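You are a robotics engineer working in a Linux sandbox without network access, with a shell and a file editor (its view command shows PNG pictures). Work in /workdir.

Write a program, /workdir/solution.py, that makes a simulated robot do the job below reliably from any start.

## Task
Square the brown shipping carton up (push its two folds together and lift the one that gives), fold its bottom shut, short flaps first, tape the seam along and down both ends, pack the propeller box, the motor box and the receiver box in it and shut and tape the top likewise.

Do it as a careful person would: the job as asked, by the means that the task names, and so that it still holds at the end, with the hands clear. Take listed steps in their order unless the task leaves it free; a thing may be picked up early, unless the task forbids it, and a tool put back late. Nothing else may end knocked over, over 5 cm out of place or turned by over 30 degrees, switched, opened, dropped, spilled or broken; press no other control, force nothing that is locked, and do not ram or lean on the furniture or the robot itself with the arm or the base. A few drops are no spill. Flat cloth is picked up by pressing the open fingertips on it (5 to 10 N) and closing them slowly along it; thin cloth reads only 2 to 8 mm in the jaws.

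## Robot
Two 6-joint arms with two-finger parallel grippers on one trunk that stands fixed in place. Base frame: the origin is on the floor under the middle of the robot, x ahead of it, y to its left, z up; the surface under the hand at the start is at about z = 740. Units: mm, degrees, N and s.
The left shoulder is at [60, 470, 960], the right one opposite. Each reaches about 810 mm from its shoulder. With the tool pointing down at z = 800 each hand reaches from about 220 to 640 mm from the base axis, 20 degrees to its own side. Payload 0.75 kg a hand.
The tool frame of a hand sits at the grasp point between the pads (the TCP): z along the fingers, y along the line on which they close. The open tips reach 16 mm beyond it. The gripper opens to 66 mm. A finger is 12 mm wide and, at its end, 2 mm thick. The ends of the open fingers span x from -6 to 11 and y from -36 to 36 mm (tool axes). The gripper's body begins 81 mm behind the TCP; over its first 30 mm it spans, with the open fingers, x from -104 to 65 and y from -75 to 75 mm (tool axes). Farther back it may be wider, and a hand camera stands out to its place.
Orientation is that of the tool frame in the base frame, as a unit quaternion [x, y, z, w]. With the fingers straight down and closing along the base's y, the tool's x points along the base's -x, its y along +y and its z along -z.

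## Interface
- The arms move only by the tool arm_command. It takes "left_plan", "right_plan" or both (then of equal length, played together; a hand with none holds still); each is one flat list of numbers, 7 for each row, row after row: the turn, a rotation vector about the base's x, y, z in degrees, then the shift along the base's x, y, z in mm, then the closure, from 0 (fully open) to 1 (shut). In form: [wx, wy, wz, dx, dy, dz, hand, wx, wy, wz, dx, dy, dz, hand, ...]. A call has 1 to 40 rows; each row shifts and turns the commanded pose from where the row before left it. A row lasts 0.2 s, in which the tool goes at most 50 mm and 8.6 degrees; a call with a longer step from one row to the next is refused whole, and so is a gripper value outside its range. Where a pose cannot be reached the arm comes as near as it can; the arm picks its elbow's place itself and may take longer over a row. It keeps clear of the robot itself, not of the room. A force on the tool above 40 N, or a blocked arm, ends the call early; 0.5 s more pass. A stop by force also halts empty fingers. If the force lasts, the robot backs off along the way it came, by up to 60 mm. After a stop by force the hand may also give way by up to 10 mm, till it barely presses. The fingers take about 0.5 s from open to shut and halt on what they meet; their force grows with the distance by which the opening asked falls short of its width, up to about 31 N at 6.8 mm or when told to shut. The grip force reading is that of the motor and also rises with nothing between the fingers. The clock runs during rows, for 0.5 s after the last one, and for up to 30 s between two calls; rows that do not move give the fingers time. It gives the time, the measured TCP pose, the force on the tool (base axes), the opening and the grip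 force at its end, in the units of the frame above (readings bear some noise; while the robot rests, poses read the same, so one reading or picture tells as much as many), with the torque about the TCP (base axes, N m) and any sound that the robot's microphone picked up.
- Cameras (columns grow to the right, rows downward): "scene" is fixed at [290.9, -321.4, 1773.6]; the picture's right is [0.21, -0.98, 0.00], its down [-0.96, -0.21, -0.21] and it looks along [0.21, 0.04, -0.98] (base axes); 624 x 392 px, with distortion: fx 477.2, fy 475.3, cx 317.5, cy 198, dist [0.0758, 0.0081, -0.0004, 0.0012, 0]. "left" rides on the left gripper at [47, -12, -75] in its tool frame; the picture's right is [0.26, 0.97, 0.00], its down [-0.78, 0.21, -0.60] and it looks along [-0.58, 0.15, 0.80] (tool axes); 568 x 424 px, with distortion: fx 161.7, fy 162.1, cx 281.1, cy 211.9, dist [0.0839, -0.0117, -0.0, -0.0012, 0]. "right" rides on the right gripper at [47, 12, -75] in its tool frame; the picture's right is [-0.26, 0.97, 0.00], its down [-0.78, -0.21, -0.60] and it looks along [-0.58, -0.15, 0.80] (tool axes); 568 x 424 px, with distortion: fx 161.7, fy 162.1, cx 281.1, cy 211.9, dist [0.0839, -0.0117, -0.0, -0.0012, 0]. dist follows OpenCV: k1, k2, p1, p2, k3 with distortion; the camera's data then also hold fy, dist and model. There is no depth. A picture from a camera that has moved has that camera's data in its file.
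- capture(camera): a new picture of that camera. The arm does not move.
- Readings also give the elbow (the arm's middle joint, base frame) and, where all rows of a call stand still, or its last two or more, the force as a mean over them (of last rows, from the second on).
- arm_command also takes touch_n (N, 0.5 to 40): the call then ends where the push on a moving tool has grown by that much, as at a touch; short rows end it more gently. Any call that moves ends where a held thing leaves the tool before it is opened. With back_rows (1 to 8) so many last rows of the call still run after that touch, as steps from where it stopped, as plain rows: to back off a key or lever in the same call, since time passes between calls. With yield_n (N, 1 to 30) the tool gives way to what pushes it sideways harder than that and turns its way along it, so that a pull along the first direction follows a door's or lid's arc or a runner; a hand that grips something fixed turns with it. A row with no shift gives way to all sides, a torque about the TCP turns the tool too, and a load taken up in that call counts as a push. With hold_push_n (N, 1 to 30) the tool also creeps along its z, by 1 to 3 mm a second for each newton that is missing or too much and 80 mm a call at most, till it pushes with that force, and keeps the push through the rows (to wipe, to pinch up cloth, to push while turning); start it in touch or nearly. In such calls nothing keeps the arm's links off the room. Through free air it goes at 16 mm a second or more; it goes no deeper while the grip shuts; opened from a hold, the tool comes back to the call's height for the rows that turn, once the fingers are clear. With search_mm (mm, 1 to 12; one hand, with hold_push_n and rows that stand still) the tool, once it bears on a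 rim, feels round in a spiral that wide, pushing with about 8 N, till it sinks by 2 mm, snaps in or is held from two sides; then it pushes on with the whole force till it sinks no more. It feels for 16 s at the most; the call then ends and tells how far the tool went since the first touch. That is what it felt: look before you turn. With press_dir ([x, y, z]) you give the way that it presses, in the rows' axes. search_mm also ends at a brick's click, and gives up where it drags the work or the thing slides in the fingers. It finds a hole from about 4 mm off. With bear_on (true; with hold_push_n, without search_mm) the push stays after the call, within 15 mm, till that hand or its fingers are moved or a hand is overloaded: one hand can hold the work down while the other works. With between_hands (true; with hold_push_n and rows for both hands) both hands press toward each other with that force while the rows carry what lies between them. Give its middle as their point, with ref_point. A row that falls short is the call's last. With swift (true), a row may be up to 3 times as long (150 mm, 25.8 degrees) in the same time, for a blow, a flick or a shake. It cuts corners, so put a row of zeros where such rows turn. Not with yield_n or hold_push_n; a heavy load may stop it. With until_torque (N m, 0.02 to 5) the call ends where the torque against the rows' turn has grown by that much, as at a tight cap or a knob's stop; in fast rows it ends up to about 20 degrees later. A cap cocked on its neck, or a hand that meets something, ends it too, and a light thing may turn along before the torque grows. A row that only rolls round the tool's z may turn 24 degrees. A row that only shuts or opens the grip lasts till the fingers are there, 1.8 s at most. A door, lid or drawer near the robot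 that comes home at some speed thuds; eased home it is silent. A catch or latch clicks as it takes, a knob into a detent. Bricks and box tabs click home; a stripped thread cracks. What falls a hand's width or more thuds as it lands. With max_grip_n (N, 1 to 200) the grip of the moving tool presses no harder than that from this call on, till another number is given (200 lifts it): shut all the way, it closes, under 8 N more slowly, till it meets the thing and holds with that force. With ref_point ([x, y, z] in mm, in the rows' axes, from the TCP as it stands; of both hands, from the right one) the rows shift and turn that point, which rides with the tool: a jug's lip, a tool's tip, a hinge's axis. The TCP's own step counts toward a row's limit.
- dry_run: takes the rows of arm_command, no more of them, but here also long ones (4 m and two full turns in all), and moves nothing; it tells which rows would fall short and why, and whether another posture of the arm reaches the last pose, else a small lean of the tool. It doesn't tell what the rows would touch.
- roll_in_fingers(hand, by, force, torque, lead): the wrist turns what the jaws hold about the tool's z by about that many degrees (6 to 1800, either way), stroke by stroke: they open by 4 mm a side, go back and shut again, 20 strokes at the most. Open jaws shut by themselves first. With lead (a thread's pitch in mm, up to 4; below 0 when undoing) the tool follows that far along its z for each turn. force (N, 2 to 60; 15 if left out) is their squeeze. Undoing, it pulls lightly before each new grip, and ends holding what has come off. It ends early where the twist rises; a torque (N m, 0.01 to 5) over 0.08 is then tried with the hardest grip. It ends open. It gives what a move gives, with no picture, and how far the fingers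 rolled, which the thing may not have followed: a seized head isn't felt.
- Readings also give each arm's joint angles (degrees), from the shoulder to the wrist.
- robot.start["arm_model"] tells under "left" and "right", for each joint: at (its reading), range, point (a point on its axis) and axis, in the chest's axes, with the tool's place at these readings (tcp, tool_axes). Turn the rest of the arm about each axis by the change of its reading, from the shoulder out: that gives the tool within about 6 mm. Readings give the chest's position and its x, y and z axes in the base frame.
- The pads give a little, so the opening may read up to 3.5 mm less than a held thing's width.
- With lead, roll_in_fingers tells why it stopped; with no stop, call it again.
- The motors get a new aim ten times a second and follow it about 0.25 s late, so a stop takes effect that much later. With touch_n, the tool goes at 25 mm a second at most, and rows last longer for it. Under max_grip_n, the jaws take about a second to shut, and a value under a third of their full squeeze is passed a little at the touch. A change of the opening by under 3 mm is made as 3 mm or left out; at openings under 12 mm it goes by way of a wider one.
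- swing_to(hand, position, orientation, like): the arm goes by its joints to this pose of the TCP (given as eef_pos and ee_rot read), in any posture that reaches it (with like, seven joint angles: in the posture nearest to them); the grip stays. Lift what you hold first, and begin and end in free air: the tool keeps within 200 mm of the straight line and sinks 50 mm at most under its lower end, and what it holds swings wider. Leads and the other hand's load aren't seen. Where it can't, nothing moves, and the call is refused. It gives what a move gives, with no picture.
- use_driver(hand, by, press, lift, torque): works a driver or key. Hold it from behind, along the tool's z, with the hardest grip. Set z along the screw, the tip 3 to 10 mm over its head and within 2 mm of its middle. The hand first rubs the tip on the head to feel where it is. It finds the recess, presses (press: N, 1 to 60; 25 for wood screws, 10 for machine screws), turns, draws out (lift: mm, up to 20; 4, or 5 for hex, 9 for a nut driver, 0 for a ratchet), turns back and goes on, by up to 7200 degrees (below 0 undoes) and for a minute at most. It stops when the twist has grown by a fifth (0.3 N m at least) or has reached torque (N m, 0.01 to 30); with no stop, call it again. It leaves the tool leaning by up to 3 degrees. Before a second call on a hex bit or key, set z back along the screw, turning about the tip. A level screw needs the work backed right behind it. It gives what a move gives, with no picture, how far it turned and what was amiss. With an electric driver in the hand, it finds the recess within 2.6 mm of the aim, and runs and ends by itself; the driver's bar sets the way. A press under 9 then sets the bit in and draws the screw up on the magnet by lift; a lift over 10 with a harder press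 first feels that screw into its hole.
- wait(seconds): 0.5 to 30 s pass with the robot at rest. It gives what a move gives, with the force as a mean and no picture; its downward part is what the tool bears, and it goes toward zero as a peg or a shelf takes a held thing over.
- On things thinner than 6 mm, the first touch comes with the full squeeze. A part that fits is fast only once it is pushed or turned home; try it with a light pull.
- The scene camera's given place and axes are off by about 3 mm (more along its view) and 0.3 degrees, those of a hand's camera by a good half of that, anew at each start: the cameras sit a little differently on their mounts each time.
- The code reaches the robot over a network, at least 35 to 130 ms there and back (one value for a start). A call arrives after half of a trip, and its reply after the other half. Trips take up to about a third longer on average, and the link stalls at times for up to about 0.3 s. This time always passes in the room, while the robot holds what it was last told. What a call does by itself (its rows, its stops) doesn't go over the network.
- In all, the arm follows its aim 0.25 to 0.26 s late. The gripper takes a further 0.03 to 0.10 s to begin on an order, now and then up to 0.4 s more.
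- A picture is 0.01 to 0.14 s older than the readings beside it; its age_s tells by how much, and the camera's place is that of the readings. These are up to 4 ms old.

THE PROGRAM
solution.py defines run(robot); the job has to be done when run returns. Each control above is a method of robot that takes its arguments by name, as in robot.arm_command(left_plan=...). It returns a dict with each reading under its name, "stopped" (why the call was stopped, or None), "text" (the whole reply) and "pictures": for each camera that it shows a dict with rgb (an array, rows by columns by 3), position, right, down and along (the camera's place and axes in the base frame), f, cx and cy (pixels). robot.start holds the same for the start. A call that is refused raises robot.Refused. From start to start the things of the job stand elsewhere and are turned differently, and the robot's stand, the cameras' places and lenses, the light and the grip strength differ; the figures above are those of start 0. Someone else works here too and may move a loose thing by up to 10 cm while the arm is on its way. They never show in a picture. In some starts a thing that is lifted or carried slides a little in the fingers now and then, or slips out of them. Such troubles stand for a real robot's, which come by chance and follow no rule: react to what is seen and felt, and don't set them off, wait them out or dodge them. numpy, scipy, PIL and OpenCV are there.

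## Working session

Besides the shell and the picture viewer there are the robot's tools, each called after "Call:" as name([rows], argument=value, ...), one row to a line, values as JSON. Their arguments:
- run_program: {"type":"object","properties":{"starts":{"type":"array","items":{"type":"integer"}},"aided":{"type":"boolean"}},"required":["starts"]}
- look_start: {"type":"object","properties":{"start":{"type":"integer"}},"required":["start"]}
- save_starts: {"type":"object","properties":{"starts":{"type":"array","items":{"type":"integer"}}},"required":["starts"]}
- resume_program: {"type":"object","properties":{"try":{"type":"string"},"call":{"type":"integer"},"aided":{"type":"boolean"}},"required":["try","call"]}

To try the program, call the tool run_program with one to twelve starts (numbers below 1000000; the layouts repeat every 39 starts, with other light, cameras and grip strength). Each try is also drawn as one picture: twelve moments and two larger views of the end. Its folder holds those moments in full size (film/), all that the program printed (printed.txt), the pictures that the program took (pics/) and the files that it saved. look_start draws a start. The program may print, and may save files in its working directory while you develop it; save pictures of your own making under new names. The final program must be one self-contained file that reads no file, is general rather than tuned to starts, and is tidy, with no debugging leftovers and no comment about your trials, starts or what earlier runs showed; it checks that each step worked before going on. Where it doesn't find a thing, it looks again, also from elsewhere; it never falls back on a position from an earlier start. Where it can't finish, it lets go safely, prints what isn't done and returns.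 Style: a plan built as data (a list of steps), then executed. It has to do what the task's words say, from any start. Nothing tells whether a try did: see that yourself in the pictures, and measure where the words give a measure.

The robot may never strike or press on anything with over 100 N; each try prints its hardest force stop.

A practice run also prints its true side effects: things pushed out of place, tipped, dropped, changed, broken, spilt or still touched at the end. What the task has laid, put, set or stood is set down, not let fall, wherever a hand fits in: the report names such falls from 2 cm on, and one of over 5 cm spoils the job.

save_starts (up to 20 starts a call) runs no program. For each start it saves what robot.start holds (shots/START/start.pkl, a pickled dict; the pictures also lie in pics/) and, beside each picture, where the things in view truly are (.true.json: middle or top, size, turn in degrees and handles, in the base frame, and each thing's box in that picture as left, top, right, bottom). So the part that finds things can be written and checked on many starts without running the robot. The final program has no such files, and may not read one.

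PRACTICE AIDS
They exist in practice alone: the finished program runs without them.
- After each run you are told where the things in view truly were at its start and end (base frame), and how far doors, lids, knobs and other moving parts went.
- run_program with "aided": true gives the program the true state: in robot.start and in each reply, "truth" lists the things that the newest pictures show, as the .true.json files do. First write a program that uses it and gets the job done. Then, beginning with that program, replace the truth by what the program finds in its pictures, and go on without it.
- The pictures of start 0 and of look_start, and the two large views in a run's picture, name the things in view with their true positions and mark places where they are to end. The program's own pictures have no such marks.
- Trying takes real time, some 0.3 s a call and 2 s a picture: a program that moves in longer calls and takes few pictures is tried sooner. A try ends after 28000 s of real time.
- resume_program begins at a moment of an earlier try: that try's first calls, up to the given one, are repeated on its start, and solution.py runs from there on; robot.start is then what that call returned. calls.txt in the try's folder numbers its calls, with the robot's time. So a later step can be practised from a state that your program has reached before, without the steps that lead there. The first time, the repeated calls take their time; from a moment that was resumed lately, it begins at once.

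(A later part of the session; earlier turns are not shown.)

```bash
cd /workdir; cat dev/core.py
```

```text
import math
from collections import namedtuple
from contextlib import suppress
from itertools import chain, product

import cv2
import numpy as np
from scipy.optimize import least_squares
from scipy.spatial.transform import Rotation

A = np.array
X, Y, Z = np.eye(3)
norm = np.linalg.norm
TABLE = 740.0
HANDS = ("left", "right")


class Trouble(Exception):
    """A step did not work."""


# ---------------------------------------------------------------- geometry

def unit(v):
    return A(v, float) / norm(v)


def level(v):
    return unit(v * A([1, 1, 0]))


def cs(deg):
    return math.cos(math.radians(deg)), math.sin(math.radians(deg))


def wrap(deg, period=360):
    return (deg + period / 2) % period - period / 2


def turn(vector):
    return Rotation.from_rotvec(np.radians(vector)).as_matrix()


def rotvec(R):
    return np.degrees(Rotation.from_matrix(R).as_rotvec())


def heading(deg):
    return A([*cs(deg), 0])


def bearing(v):
    return math.degrees(math.atan2(v[1], v[0]))


def at(p, z):
    return A([p[0], p[1], z], float)


def tool(z, y):
    """Tool axes with the fingers along z, closing as nearly as possible along y."""
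    z = unit(z)
    y = unit(y - z * (y @ z))
    return np.column_stack([np.cross(y, z), y, z])


def lowest(R, width=66):
    """How far the fingertips reach below the grasp point."""
    return -min(R[2] @ [x, y * (width / 2 + 3), 16] for x in (-3, 10) for y in (-1, 1))


def leaning(toward, lean, y):
    """Tool axes that point down, the tips swung by lean toward a level direction."""
    k, s = cs(lean)
    return tool(s * toward - k * Z, y)


# ---------------------------------------------------------------- arms

SHOULDER = {"left": A([60, 470, 960.0]), "right": A([60, -470, 960.0])}
UPPER_ARM, FOREARM, HAND, TIP, SPAN = A([59.5, 0, 300]), 300.0, 199.8, 16.0, 66.0
LIMITS = A([[-175, -104, 2, -175, -105, -175], [175, 70, 178, 175, 126, 175]])
FRICTION = A([0.12, 0.58, 0.47, 0.22, 0.25, 0.18])
SAG = A([0, 0.7, 0.5, 0, 0, 0])
COMPLIANCE = A([0.8, 0.22, 0.26, 1.2, 0.4, 1.2])
NO_PUSH = np.zeros(3)


def forward(hand, q):
    upper = turn(Z * q[0]) @ turn(Y * q[1])
    fore = upper @ turn(Y * q[2])
    R = fore @ turn(Z * q[3]) @ turn(Y * q[4]) @ turn(Z * q[5])
    return SHOULDER[hand] + upper @ UPPER_ARM + FOREARM * fore[:, 2] + HAND * R[:, 2], R


def inverse(hand, p, R, near=None):
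    """Joint angles for a pose (wrist bent down, or nearest to near); None if out of reach."""
    w = p - HAND * R[:, 2] - SHOULDER[hand]
    d, up = norm(w), norm(UPPER_ARM)
    if not 100 < d < up + FOREARM - 1:
        return None
    crank = math.atan2(UPPER_ARM[0], UPPER_ARM[2])
    pitch = math.atan2(norm(w[:2]), w[2]) - math.acos((up ** 2 + d * d - FOREARM ** 2) / (2 * up * d))
    elbow = math.pi - math.acos((up ** 2 + FOREARM ** 2 - d * d) / (2 * up * FOREARM))
    arm = np.degrees([math.atan2(w[1], w[0]), pitch - crank, elbow + crank])
    M = (turn(Z * arm[0]) @ turn(Y * (arm[1] + arm[2]))).T @ R
    wrist = np.degrees([math.atan2(M[1, 2], M[0, 2]), math.acos(np.clip(M[2, 2], -1, 1)),
                        math.atan2(M[2, 1], -M[2, 0])])
    flipped = wrap(wrist * [1, -1, 1] + [180, 0, 180])
    if near is not None and abs(wrap(flipped - near[3:])).sum() < abs(wrap(wrist - near[3:])).sum():
        wrist = flipped
    return np.r_[arm, wrist]


def give(hand, q, forces):
    """By how many degrees the joints give when the hand exerts forces, each at a point in tool axes."""
    forces = [(point, force) for point, force in forces if force.any()]
    if not forces:
        return np.zeros(6)
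    poses = [forward(hand, q + step) for step in np.eye(7, 6)]
    work = A([sum((p + R @ point) @ force for point, force in forces) for p, R in poses])
    return COMPLIANCE * (work[:6] - work[6]) / math.radians(1000)


def ease(hand, p, R):
    """Degrees by which a pose keeps clear of the joint limits and of a straight wrist."""
    q = inverse(hand, p, R)
    if q is None:
        return -99
    return min(*(q - LIMITS[0]), *(LIMITS[1] - q), q[2] - 40, 168 - q[2], q[4] - 8, 160 - abs(q[3]))


class Arm:
    """One arm: its readings, and the rows that lead it to a pose despite sag and joint friction."""
    push, point, weight, bent = NO_PUSH, NO_PUSH, (NO_PUSH, NO_PUSH), np.zeros(6)

    def __init__(self, hand, reply):
        self.hand, self.offset = hand, np.zeros(6)
        self.read(reply)
        self.sag, self.side, self.grip, self.push = SAG.copy(), np.zeros(6), 0.0, NO_PUSH
        self.command = forward(hand, self.q - SAG)
        self.aim, self.goal = self.q, (self.p, self.R)

    def read(self, reply):
        hand = self.hand
        self.width, self.force = reply[hand + "_width"], A(reply[hand + "_wrist_force"])
        joints = A(reply[hand + "_joint angles"])[[0, 1, 3, 4, 5, 6]]
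        if hand == "left":
            joints = joints * [-1, 1, 1, -1, 1, -1]
        q = inverse(hand, A(reply[hand + "_eef_pos"]), Rotation.from_quat(reply[hand + "_ee_rot"]).as_matrix(), joints)
        self.q = (joints if q is None else q) + self.offset
        self.p, self.R = forward(hand, self.q)

    def correct(self, by):
        """Take into account that the joints truly stand by this much beyond their readings."""
        self.offset, self.q, self.aim = self.offset + by, self.q + by, self.aim + by
        self.goal = self.p, self.R = forward(self.hand, self.q)

    def solve(self, p, R, near):
        q = inverse(self.hand, p, R, near)
        if q is None or (q < LIMITS[0]).any() or (q > LIMITS[1]).any():
            raise Trouble(f"the {self.hand} hand cannot reach {p.round()}")
        return q

    def line(self, q0, p, R, steps):
        """Joint angles along the straight way from q0 to a pose."""
        p0, R0 = forward(self.hand, q0)
        way = [q0]
        for t in np.arange(1, steps + 1) / steps:
            way.append(self.solve(p0 + t * (p - p0), turn(t * rotvec(R @ R0.T)) @ R0, way[-1]))
            if abs(way[-1] - way[-2]).max() > 60:
                raise Trouble(f"the {self.hand} wrist would whip round near {p.round()}")
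        return way[1:]

    def row(self, q, grip, push):
        bent = give(self.hand, q, [(self.point, push), self.weight])
        loaded = q + bent
        self.side = np.clip(self.side + (loaded - self.aim - self.bent) / 0.08, -1, 1)
        self.aim, self.bent, self.grip, self.push = q, bent, grip, push
        (p0, R0), (p, R) = self.command, forward(self.hand, loaded - self.offset - self.sag + FRICTION * self.side)
        step = np.r_[rotvec(R @ R0.T), p - p0]
        step /= max(1, norm(step[:3]) / 8.5, norm(step[3:]) / 49)
        self.command = p0 + step[3:], turn(step[:3]) @ R0
        return [*step, grip]

    def learn(self):
        """After a move through free air: take what is left of the error for sag."""
        gain = 0.5 if norm(self.p - self.goal[0]) < 6 else 0.85
        self.sag = np.clip(self.sag + gain * wrap(self.q - self.aim) * (abs(self.side) > 0.9), SAG - 1.5, SAG + 1.5)
        if abs(self.q[4]) < 15:
            self.sag[[3, 5]] = 0
        self.aim = self.q

    def halt(self):
        self.command, self.goal = forward(self.hand, self.q - self.offset), (self.p, self.R)
        self.aim, self.side, self.bent, self.push = self.q, np.zeros(6), np.zeros(6), NO_PUSH


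class Body:
    """Both arms. A waypoint is (position, axes, closure, force to exert); None keeps what the one before had."""

    def __init__(self, robot):
        self.robot = robot
        self.arms = {hand: Arm(hand, robot.start) for hand in HANDS}

    def __getitem__(self, hand):
        return self.arms[hand]

    def rows(self, plans, speed, by_joints):
        count = max(map(len, plans.values()))
        state = {hand: (self[hand].aim, *self[hand].goal, self[hand].grip, self[hand].push) for hand in plans}
        ways = {hand: [] for hand in plans}
        for i in range(count):
            targets, steps = {}, 1
            for hand, plan in plans.items():
                q0, *old = state[hand]
                new = (*plan[min(i, len(plan) - 1)], None, None, None)
                p, R, grip, push = targets[hand] = [o if n is None else n for o, n in zip(old, new)]
                poses = [forward(hand, q0), (p, R)]
                steps = max(steps, math.ceil(norm(push - old[3]) / 5))
                if by_joints:
                    poses = [forward(hand, q) for q in np.linspace(q0, self[hand].solve(p, R, None), 9)]
                for (p0, R0), (p1, R1) in zip(poses, poses[1:]):
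                    need = max(norm(p1 - p0) / speed, norm(rotvec(R1 @ R0.T)) / min(6.5, 1.5 + speed / 4))
                    steps = max(steps, math.ceil(need * (len(poses) - 1) - 1e-3))
            for hand, (p, R, grip, push) in targets.items():
                arm, (q0, *_, push0) = self[hand], state[hand]
                way = np.linspace(q0, arm.solve(p, R, None), steps + 1)[1:] if by_joints else arm.line(q0, p, R, steps)
                ways[hand] += [(q, grip, f) for q, f in zip(way, np.linspace(push0, push, steps + 1)[1:])]
                state[hand] = way[-1], p, R, grip, push
        for hand in plans:
            self[hand].goal = state[hand][1:3]
        return {hand: [self[hand].row(*step) for step in way] for hand, way in ways.items()}

    def move(self, speed=36, hold=0, by_joints=False, free=False, **plans):
        """Play waypoints at speed mm a row."""
        rows = self.rows({h: p if isinstance(p, list) else [p] for h, p in plans.items()}, speed, by_joints)
        for hand in rows:
            rows[hand] += [[0] * 6 + [self[hand].grip]] * hold
        self.heard = []
        for first in range(0, len(rows[hand]), 40):
            reply = self.robot.arm_command(
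                **{h + "_plan": [float(v) for row in r[first:first + 40] for v in row] for h, r in rows.items()})
            self.heard += str(reply.get("heard") or "").replace(",", " ").split()
            if reply["stopped"]:
                break
        for hand, arm in self.arms.items():
            arm.read(reply)
            if reply["stopped"]:
                arm.halt()
            elif hand in rows and free:
                arm.learn()
        self.log(reply, plans)  #D
        if reply["stopped"]:
            raise Trouble(reply["stopped"])

    def log(self, reply, plans): pass  #D
#D
    def go(self, within=2.5, **how):
        """Move through free air and make up for what is left of the error."""
        self.move(free=True, **how)
        for _ in range(2):
            off = {h: (None,) for h in HANDS if h in how and self.lag(h) > within}
            if off:
                self.move(speed=3, free=True, **off)

    def lag(self, *hands):
        """How far the worst of these hands is from where it was sent."""
        return max(norm(self[hand].p - self[hand].goal[0]) for hand in hands)

    def shift(self, hand, by, grip=None, push=None):
        """The waypoint that lies by a step from the hand's last one."""
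        return self[hand].goal[0] + by, None, grip, push
```

```bash
cd /workdir; sed -n 1,480p dev/job.py
```

```text
from eye import *  #D
# ---------------------------------------------------------------- poses and ways

SIDE = {"left": 1, "right": -1}
AWAY = {hand: (A([240, 440 * SIDE[hand], 1050.0]), leaning(X, 10, Y)) for hand in HANDS}
BOX_LOOKOUTS = [(290, 190), (400, 220), (270, 90), (300, 330)]
GUN_LOOKOUTS = [(290, -570), (330, -400), (330, -700)]
CARTON_LOOKOUTS = [(270, -230), (380, -330)]


def lookout(x, y):
    """A pose from which a hand's camera looks down on the table."""
    return A([x, y, 1000.0]), leaning(X, -20, Y), 0


def survey_poses(hand, middle, gaze, count=5):
    """Poses on the hand's own side that show it the flat carton, with the wrist set as differently as may be."""
    rng, options = np.random.default_rng(0), []
    while len(options) < 40:
        p = rng.uniform([250, 140, 900], [390, 240, 990]) * [1, SIDE[hand], 1] + max(middle[1], -230) * Y
        toward = turn(Z * rng.uniform(-60, 60)) @ level(middle - SHOULDER[hand])
        R = leaning(toward, rng.uniform(0, 55), turn(Z * rng.uniform(-100, 100)) @ np.cross(Z, toward))
        if R @ gaze @ unit(middle - p) > 0.87 and ease(hand, p, R) > 12:
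            options.append((inverse(hand, p, R), p, R))
    chosen = options[:1]
    while len(chosen) < count:
        chosen.append(max(options, key=lambda o: min(norm((o[0] - c[0]) * [2, 2, 2, 1, 2, 0.7]) for c in chosen)))
    return [pose[1:] for pose in sorted(chosen, key=lambda c: c[0][5])]


def pressing(spot, yaw, lean, width=SPAN):
    """Pose in which both fingertips stand on a spot, leaning toward a bearing."""
    R = leaning(heading(yaw), lean, heading(yaw + 90))
    return at(spot - TIP * R[:, 2], spot[2] + lowest(R, width)), R, 1 - width / SPAN


def reaching(hand, spot, width=SPAN, yaw=None):
    """The pose for pressing on a spot that leans away from the shoulder no more than the reach asks."""
    yaw = bearing(spot - SHOULDER[hand]) if yaw is None else yaw
    return max((pressing(spot, yaw, lean, width) for lean in range(0, 65, 5)), key=lambda pose: min(ease(hand, *pose[:2]), 12))


# Where along the carton the hands pinch its long bottom flaps, how far from the crease, and how they are fanned there.
BACK_AT, FRONT_AT, PINCH, BACK_FAN, FRONT_FAN = 175, 88, 78, 4, 28


def flap_grip(hinge, axes, outward, bend, fan, reach):
    """Pose for pinching a long bottom flap; outward is +1 for the back one and -1 for the front one."""
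    u, n, h = axes.T
    k, s = cs(bend)
    along, normal = -k * n + outward * s * h, s * n + outward * k * h
    k, s = cs(fan)
    return hinge + reach * along, tool(-k * along - outward * s * u, -normal)


HAND_BODY = A([block((-28, 28), (-69, 69), (-81, -60)), block((-35, 35), (-78, 78), (-105, -81)),
               block((-104, -30), (-22, 22), (-145, -100)), block((35, 65), (-27, 27), (-100, -65)),
               block((-32, 32), (-35, 35), (-215, -105))])
FINGERS = A([block((-8, 12), (-42, 42), (-20, 16)), block((-22, 22), (-60, 60), (-60, -20))])
HAND_SKIN = skin(HAND_BODY)


def room(hand, p, R, solids):
    """How well a pose keeps clear of the arm's limits and the hand's body of the solids; below 0 it won't do."""
    worth = ease(hand, p, R)
    if worth < 0:
        return worth
    return min(worth, distance(p + HAND_SKIN @ R.T, np.concatenate([solids, FURNITURE])) - 6)


def limb(hand, q, load):
    """The solids of a forearm and its hand with what it holds."""
    p, R = forward(hand, q)
    forearm = A([block((-30, 30), (-30, 30), (-FOREARM, 0))])
    return np.concatenate([placed(np.concatenate([HAND_BODY, FINGERS, *load]), p, R),
                           placed(forearm, p - HAND * R[:, 2], turn(Z * q[0]) @ turn(Y * (q[1] + q[2])))])


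def route(hand, start, end, load, solids):
    """Joint angles to pass through so that the arm gets from start to end clear of the solids."""
    index, weights, _ = rim(limb(hand, start, load), 30)

    def gap(q):
        return distance(np.einsum("ni,nij->nj", weights, limb(hand, q, load)[index]), solids)

    def clear(a, b, need=30):
        count = int(abs((b - a) * [1, 1, 1, 0.6, 0.6, 0.3]).max() / 2.5) + 2
        for q in rng.permutation(np.linspace(a, b, count)):
            if gap(q) < min(need, *(0.8 * g + norm((q - e)[:5]) / 3 for e, g in ends)):
                return False
        return True

    rng, ends = np.random.default_rng(0), [(q, gap(q)) for q in (start, end)]
    if clear(start, end):
        return [end]
    for need, spread in product((30, 12), np.linspace(0.3, 2.5, 300)):
        vias = np.linspace(start, end, 4)[1:3] + spread * (rng.normal(size=(2, 6)) * 7 + rng.normal(size=6) * 10 - [0, 12, 0, 0, 0, 0])
        way = [start, *vias, end]
        if all(q[4] > 15 and ease(hand, *forward(hand, q)) > 0 for q in vias) and all(clear(a, b, need) for a, b in zip(way, way[1:])):
            return way[1:]
    raise Trouble(f"the {hand} hand finds no free way")


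def wall_lookouts(hand, mount, spot, outward, solids):
    """Poses, the best first, in which a hand's camera sees a spot on a wall above its fingers."""
    place, axes = mount
    options = []
    for swing, rise, reach, roll in product((0, -25, 25, -50, 50), (20, 35, 50), (140, 190), range(0, 360, 30)):
        back = -slant(bearing(-outward) + swing, 90 - rise)
        R = turn(roll * back) @ tool(-back, Z) @ tool(axes @ [0, -0.5, 1], Y).T
        eye = spot + reach * back
        p = eye - R @ place
        if ease(hand, p, R) > 10 and entry(solids, eye, A([spot + 4 * outward - 20 * Z - eye]))[0] > 1:
            free = distance(skin(limb(hand, inverse(hand, p, R), []), 30), solids)
            if free > 15:
                options.append((min(free, 30) + 15 * back @ outward, p, R))
    return [option[1:] for option in sorted(options, key=lambda option: -option[0])]


def slant(yaw, lean):
    k, s = cs(lean)
    return s * heading(yaw) - k * Z


GUN_GRIP = A([-53, -18, -6.0])
GUN_TOOL = tool(slant(0, 50), -Y)
GUN = A([block((-154, -24), (-29, -5), (-18, 18)), block((-18, 93), (-48, 63), (-29, 25)), block((93, 154), (-63, -15), (-29, 25))])


def gun_way(place, spin):
    """Over the gun, at its handle, and up with it; the hand is turned by spin about the handle."""
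    p, axes = at(place, GUN_HEIGHT - 7) + turn(Z * place[2]) @ [GUN_GRIP[0] + 1, -17, 0], turn(Z * (place[2] + spin))
    return [(p + axes @ [ahead, 0, up], axes @ tool(slant(0, lean), -Y)) for ahead, up, lean in (
        (-20, 90, 35), (0, 0, 35), (5, 50, 35), (20, 100, 42), (60, 200, 54))]


def easy_gun_way(place):
    """The way to the gun with the least spin that keeps the forearm's roll within its range."""
    for spin in range(0, 27, 3):
        way = gun_way(place, spin)
        if all(ease("right", *pose) > 5 and inverse("right", *pose)[3] > 0 for pose in way):
            return way
    raise Trouble("the tape gun lies where the right hand cannot take it")


def gun_pose(roller, travel, pitch, grip=GUN_GRIP, hand=GUN_TOOL):
    k, s = cs(pitch)
    axes = np.column_stack([-k * travel - s * Z, k * Z - s * travel, np.cross(Z, travel)])
    return roller + axes @ (grip - ROLLER), axes @ hand


# The roller's way over the carton: along the seam, above the top, the gun's pitch, the push along and the push up.
START_WALL = [(-135, -43, 88, 6, 0), (-135, -26, 84, 6, 0), (-135, -8, 76, 5, 0), (-133, 6, 68, 2.5, 0),
              (-116, 14, 61, 1.5, 0), (-106, 9, 60, 2, -5), (-94, 9, 60, 3, -10), (-90, 9, 60, 0, -3)]
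SEAM = [(-80, 9, 52, 3, -10), (-50, 9, 42, 3, -10), (-15, 9, 38, 3, -10), (20, 9, 36, 3, -10), (55, 9, 34, 3, -10),
        (84, 9, 31, 3, -9), (99, 10, 29, 3, -6), (110, 11, 27, 2, -3)]
END_WALL = [(126, 9, 25, 0, -2), (137, 0, 23, -1, -1), (137, -10, 22, -5, -1), (135, -25, 22, -7, -1), (135, -39, 22, -7, -1)]
CUT = [(135, -38, 34, -7, 0), (135, -38, 45, -7, 0), (138, -38, 56, -7, 0), (143, -38, 68, -6, 0)]


def wall_grips(place, height, roll, push=0, gap=0):
    """Both hands' open fingertips on the long walls, rolled about the line between them."""
    across, grips = heading(place[2] + 90), {}
    for hand, side in SIDE.items():
        inward = side * across
        R = turn(roll * across) @ tool(inward, np.cross(inward, Z)) @ turn(-9 * cs(roll)[0] * Y)
        grips[hand] = at(place, height) - (SHORT / 2 + BOARD + gap) * inward - R @ [3.5, 0, TIP], R, 0, push * inward
    return grips


def box_grip(foot, yaw, size, lean, along):
    """Pose for holding a box whose underside's middle is at foot; the camera is on the side away from yaw."""
    axes = turn(Z * yaw)
    return foot + axes @ [along, 0, size[2] - 8], axes @ tool(slant(0, lean), Y)


def drags(hand, size, place):
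    """Ways to draw a box toward the left shoulder, by its end or from behind: first and last pose, closure, pull, merit."""
    foot = at(place, TABLE)
    home, out = bearing(SHOULDER["left"] - foot), level(foot - SHOULDER[hand])
    for yaw, lean in product((place[2], place[2] + 180), (20, 30, 40, 45, 50)):
        p, R = box_grip(foot, yaw, size, lean, 22 - size[0] / 2)
        for swing, length in product((0, 25, 50), (60, 110)):
            pull = length * heading(home + swing)
            yield (p, R), (p + pull, R), 0, pull, 3
        R, end = (leaning(out, angle, np.cross(Z, out)) for angle in (lean, lean - 18))
        normal = heading(yaw + 90)
        beyond, pull = size[1] / 2 + 15 + 8 * (R[:, 2] @ normal) / -R[2, 2], -85 * normal
        for along in (-34, -17, 0, 17, 34):
            tips = foot + along * heading(yaw) + beyond * normal + (size[2] - 8) * Z
            yield (tips - R @ [3.5, 0, TIP], R), (tips + pull - 6 * Z - end @ [3.5, 0, TIP], end), 0.9, pull, -abs(along) / 10


# The boxes go across the middle of the carton, two below and one on top, so that the short flaps can swing past them.
# For each: the hand's lean and how far from the box's middle it holds, then the box's way (along, across, up).
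PACKING = {"receiver box": ((14, 31), [(-10, -20, 205), (-25, -24, 50), (-25, -24, 7)]),
           "propeller box": ((25, 46), [(12, 0, 205), (33, 3, 60), (33, 7, 12), (24.5, 7, 8)]),
           "motor box": ((15, 20), [(4, -10, 205), (4, -10, 65), (4, -10, 41)])}
PLAIN_GRIPS = [(10, 0), (0, 0), (20, 0), (30, 0), (30, -20)]


def apart(a, b, period=360):
    """How far two places differ, a degree counting as 2 mm."""
    return math.hypot(*(a[:2] - b[:2]), 2 * wrap(a[2] - b[2], period))


def together(stages):
    return {hand: [stage[hand] for stage in stages] for hand in HANDS}


# Where both hands reach the carton for each kind of work, and how that place moves with each mm the table stands farther off.
STATIONS = {"flat": ((431, 35, -88), (1, 0)), "short flaps": ((352, 30, -131), (0.5, 0.6)), "seam": ((370, -100, 160), (0.8, 0)),
            "turning": ((400, -30, 180), (0.3, 0)), "packing": ((380, 0, 180), (0.6, 0))}


# ---------------------------------------------------------------- the job

class Job:
    """What is known of the scene, the steps of the work and their checks."""

    def __init__(self, robot):
        self.robot, self.body = robot, Body(robot)
        self.eyes = Eyes(robot, self.body)
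        self.flat = self.carton = self.gun = self.leaflet = None  # where the things were last seen
        self.boxes, self.parked = {}, set()
        self.loads = {hand: [] for hand in HANDS}  # the solids that each hand carries, in its axes
        self.held = self.gun_home = self.edges = self.top = None
        self.upright, self.ahead, self.drift, self.slip = False, 0, 0, np.zeros(6)

    def station(self, name):
        place, drift = STATIONS[name]
        place = place + self.ahead * A([*drift, 0])
        if self.carton is not None:
            place[2] = self.carton[2] + wrap(place[2] - self.carton[2])
        return place

    def rim_middle(self):
        return at(self.carton, TABLE + 2 * HINGE_LONG + (0 if self.upright else FLAP))

    def obstacles(self, but=None):
        parts = [FURNITURE]
        if self.flat is not None:
            parts.append(blank(self.flat) if self.carton is None else standing(self.carton, self.upright))
        parts += [lying(BOXES[name].size, place) for name, place in self.boxes.items() if name != but]
        if self.leaflet is not None:
            parts.append(leaflet(self.leaflet))
        if self.gun is not None and not self.loads["right"]:
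            parts.append(placed(GUN, at(self.gun, GUN_HEIGHT), turn(Z * self.gun[2])))
        return np.concatenate(parts)

    def travel(self, within=9, **goals):
        """Take the hands to far poses, one after the other, round whatever is in the way."""
        body = self.body
        for hand, (p, R, *rest) in goals.items():
            other = HANDS[hand == "left"]
            solids = np.concatenate([self.obstacles(), limb(other, body[other].q, self.loads[other])])
            way = route(hand, body[hand].aim, body[hand].solve(p, R, None), self.loads[hand], solids)
            body.go(**{hand: [(*forward(hand, q), *rest[:1]) for q in way]}, by_joints=True, within=within)

    def withdraw(self, *hands):
        """Take hands out of the way and out of the scene camera's view."""
        self.travel(**{hand: AWAY[hand] for hand in hands if norm(self.body[hand].p - AWAY[hand][0]) > 40}, within=99)

    def recover(self):
        """After trouble: ease off, get clear, and set down whatever is still held."""
        body = self.body
        for hand in HANDS:
            arm = body[hand]
            if arm.width < 12:
                self.unload(hand)
            grip = None if self.loads[hand] else max(0, 1 - (arm.width + 22) / SPAN)
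            ways = [(arm.p, arm.R, grip, NO_PUSH)], [(arm.p + 50 * Z - 25 * arm.R[:, 2],)], [(arm.p + 50 * Z,)]
            for way in ways:
                with suppress(Trouble):
                    body.move(**{hand: way}, speed=12, hold=2)
                    if way is not ways[0]:
                        break
        if self.loads["left"]:
            self.set_down()
        if self.loads["right"]:
            self.return_gun()
        self.withdraw(*HANDS)

    def unload(self, hand):
        self.loads[hand], self.body[hand].weight, self.body[hand].point = [], (NO_PUSH, NO_PUSH), NO_PUSH

    # ------------------------------------------------------------ looking

    def views(self, first, hand, places):
        """Pictures to search in, each taken only if the ones before didn't do: from where a hand is, then from elsewhere."""
        if first:
            yield self.eyes.look(first)
        self.withdraw(*(h for h in HANDS if not self.loads[h] and not self.body[h].push.any()))
        yield self.eyes.look()
        for place in places:
            self.travel(**{hand: lookout(*place)}, within=99)
            yield self.eyes.look(hand)

    def see_blank(self):
        for view in self.views(None, "right", CARTON_LOOKOUTS):
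            place = find_blank(view)
            print('   blank', place, self.robot.truth.get('c', {}).get('centre'), self.robot.truth.get('c', {}).get('yaw'))  #D
            if place is not None:
                self.flat = place
                return place
        raise Trouble("the flat carton is not in sight")

    def see_carton(self, spread=(20, 20, 8, 10, 8, 8, 8, 8)):
        for view in self.views(None, "right", CARTON_LOOKOUTS):
            fit = find_carton(view, self.carton, spread, self.upright)
            print('   carton', fit.values, round(fit.share, 2))  #D
            if fit.share > 0.5:
                self.carton = fit.values
                return fit.values
        raise Trouble("the carton does not stand as it should")

    def see_box(self, name, hand, *first):
        for view in chain(first, self.views(hand, "left", BOX_LOOKOUTS)):
            place, share = find_box(BOXES[name], view, self.boxes.get(name))
            print('   box', name, place, round(share, 2), [self.robot.truth.get(name, {}).get(k) for k in ('centre', 'yaw')])  #D
            if share > 0.5:
                self.boxes[name] = place
                return place
        raise Trouble(f"the {name} is not in sight")

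    def see_gun(self, hand, *first):
        for view in chain(first, self.views(hand, "right", GUN_LOOKOUTS)):
            place, share = find_gun(view)
            print('   gun', place, round(share, 2), [self.robot.truth.get('red tape gun', {}).get(k) for k in ('centre', 'yaw')])  #D
            if share > 0.4:
                self.gun = place
                return place
        raise Trouble("the tape gun is not in sight")

    def calibrate(self):
        """Show the flat carton to all cameras, to learn how far the readings of the joints are off."""
        body, eyes = self.body, self.eyes
        body.go(**AWAY, by_joints=True, within=99)
        flat, scene = self.see_blank(), eyes.look()
        middle = at(flat, TABLE) + SHORT / 2 * heading(flat[2])
        shots = {hand: [] for hand in HANDS}
        for left, right in zip(*(survey_poses(hand, middle, eyes.mounts[hand][1][:, 2]) for hand in HANDS)):
            body.go(left=left, right=right, by_joints=True, within=99)
            for hand in HANDS:
                shots[hand].append((eyes.look(hand), body[hand].q))
        eyes.calibrate(scene, shots, flat)

    def survey(self):
        body, eyes = self.body, self.eyes
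        body.go(left=lookout(*BOX_LOOKOUTS[0]), right=lookout(*GUN_LOOKOUTS[0]), by_joints=True, within=99)
        left, right = eyes.look("left"), eyes.look("right")
        body.go(**AWAY, by_joints=True, within=99)
        scene = eyes.look()
        near, side = np.transpose([table_edges(view) for view in (scene, left, right)])
        self.edges, self.leaflet = (np.median(near), min(side[:2])), find_leaflet(scene)
        self.ahead = np.clip(self.edges[0] - 260, 0, 40)
        print('   edges', near, side, 'leaflet', self.leaflet)  #D
        self.see_blank()
        self.see_gun(None, right, scene)
        for name in BOXES:
            self.see_box(name, None, scene, left)

    # ------------------------------------------------------------ boxes

    def draw_near(self, name):
        """Drag a box that lies too far off to be lifted."""
        body, size, place = self.body, BOXES[name].size, self.boxes[name]
        solids, away = self.obstacles(name), at(place, 960) - SHOULDER["left"]
        others, options = skin(solids[2:]), []
        for hand in HANDS:
            for first, last, grip, pull, merit in drags(hand, size, place):
                gain, free = norm(away) - norm(away + pull), min(room(hand, *first, solids), room(hand, *last, solids), 10)
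                if gain > 30 and free > 1:
                    crowded = max(0, 15 - distance(others, lying(size, place + pull)))
                    options.append((free + merit + gain / 15 - crowded, hand, first, last, grip, pull))
        if not options:
            raise Trouble(f"the {name} is out of reach")
        _, hand, (p, R), (end, end_axes), grip, pull = max(options, key=lambda option: option[0])
        print('   drag', hand, _, grip, pull)  #D
        self.travel(**{hand: (p + 60 * Z, R, 0)}, within=5)
        seen = self.see_box(name, hand)
        if apart(place, seen, 180) < 20 and norm(body[hand].p - p) < 80:
            off = at(seen - place, 0)
            body.go(**{hand: (p + off + 28 * Z, R, grip)}, speed=15, within=2)
            body.go(**{hand: (p + off,)}, speed=8, within=4)
            body.move(**{hand: (None, None, grip or 1)}, hold=2)
            body.move(**{hand: (end + off, end_axes)}, speed=12)
            body.move(**{hand: body.shift(hand, -0.1 * pull if grip else 0, grip)}, hold=2)
            body.move(**{hand: body.shift(hand, 60 * Z)}, speed=15)
            self.boxes[name] = seen + pull
            self.withdraw(hand)
            self.see_box(name, None)

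    def grip_for(self, name, grips):
        """The best of these grips that the left hand can get on a box as it lies: yaw, lean and where along it. Or None."""
        place, size, solids = self.boxes[name], BOXES[name].size, self.obstacles(name)
        worth, *grip = max((min(room("left", *box_grip(at(place, TABLE), yaw, size, *grip), solids), 14) - rank, yaw, *grip)
                           for yaw in (place[2], place[2] + 180) for rank, grip in enumerate(grips))
        return grip if worth > 3 else None

    def pick(self, name, grips):
        """Take a box up with the left hand."""
        body, size = self.body, BOXES[name].size
        if name not in self.boxes:
            self.see_box(name, None)
        for _ in range(8):
            place, choice = self.boxes[name], self.grip_for(name, grips)
            if choice is None:
                (self.park if self.grip_for(name, PLAIN_GRIPS) else self.draw_near)(name)
                continue
            yaw, *grip = choice
            p, R = box_grip(at(place, TABLE), yaw, size, *grip)
            self.travel(left=(p + 70 * Z, R, 0), within=5)
            seen = self.see_box(name, "left")
            if apart(place, seen, 180) < 20 and norm(body["left"].p - p) < 90:
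                break
        else:
            raise Trouble(f"the left hand finds no grip on the {name}")
        foot, yaw = at(seen, TABLE), yaw + wrap(seen[2] - place[2], 180)
        p, R = box_grip(foot, yaw, size, *grip)
        body.go(left=(p + 30 * Z, R), speed=18, within=2)
        body.go(left=(p,), speed=10, within=99)
        if body["left"].p[2] > p[2] + 9:
            raise Trouble(f"the fingers came down on the {name}")
        body.move(left=(None, None, 1), hold=2)
        if abs(body["left"].width - size[1]) > 6:
            raise Trouble(f"the fingers missed the {name}")
        self.loads["left"] = [placed(parcel(size), R.T @ (foot - p), R.T @ turn(Z * yaw))]
        self.held = name, grip
        del self.boxes[name]
        body.move(left=(p + 70 * Z,), speed=18)

    def release(self):
        """Let go of a box that has been set down, and lift the hand off it."""
        body, (name, _) = self.body, self.held
        if body["left"].width < BOXES[name].size[1] - 6:
            raise Trouble(f"the {name} is no longer in the fingers")
        body.move(left=(None, None, 0), hold=2)
        self.unload("left")
        body.move(left=body.shift("left", 70 * Z), speed=18)

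    def set_down(self):
        """Set the box in the hand down at the table's left end, clear of the work."""
        body, (name, grip) = self.body, self.held
        size, (near, side), solids = BOXES[name].size, self.edges, self.obstacles()
        start, row, others = max(near + 10, 235), min(side - 40, 290), skin(solids[2:])
        places = [A([x, y, 0]) for x in np.arange(start + size[0] / 2, 640, 5) for y in np.arange(row, side - 39, 10)]
        for place in sorted(places, key=lambda place: place[0] + 4 * place[1]):
            poses = [box_grip(at(place, TABLE), 0, size, *way) for way in (grip, PACKING[name][0])]
            if distance(others, lying(np.add(size, (24, 50, 0)), place)) > 2 and min(room("left", *pose, solids) for pose in poses) > 4:
                break
        else:
            raise Trouble(f"there is no room for the {name}")
        p, R = poses[0]
        self.travel(left=(p + 65 * Z, R), within=5)
        body.go(left=(p + 14 * Z,), speed=16, within=4)
        body.move(left=(p,), speed=5)
        self.release()
        self.boxes[name] = place
        self.parked.add(name)

    def park(self, name):
        self.pick(name, PLAIN_GRIPS)
        self.set_down()

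    def clear_table(self):
        for name in BOXES.keys() - self.boxes.keys():
            self.see_box(name, None)
        for name in sorted(BOXES.keys() - self.parked, key=lambda name: norm(at(self.boxes[name], 960) - SHOULDER["left"])):
            self.park(name)

    def table_clear(self):
        self.withdraw("left")
        for name in BOXES:
            if self.see_box(name, None)[1] < min(self.edges[1] - 40, 290) - 25:
                self.parked.discard(name)
        return len(self.parked) == len(BOXES)

    def pack(self, name):
        body, (grip, way) = self.body, PACKING[name]
```

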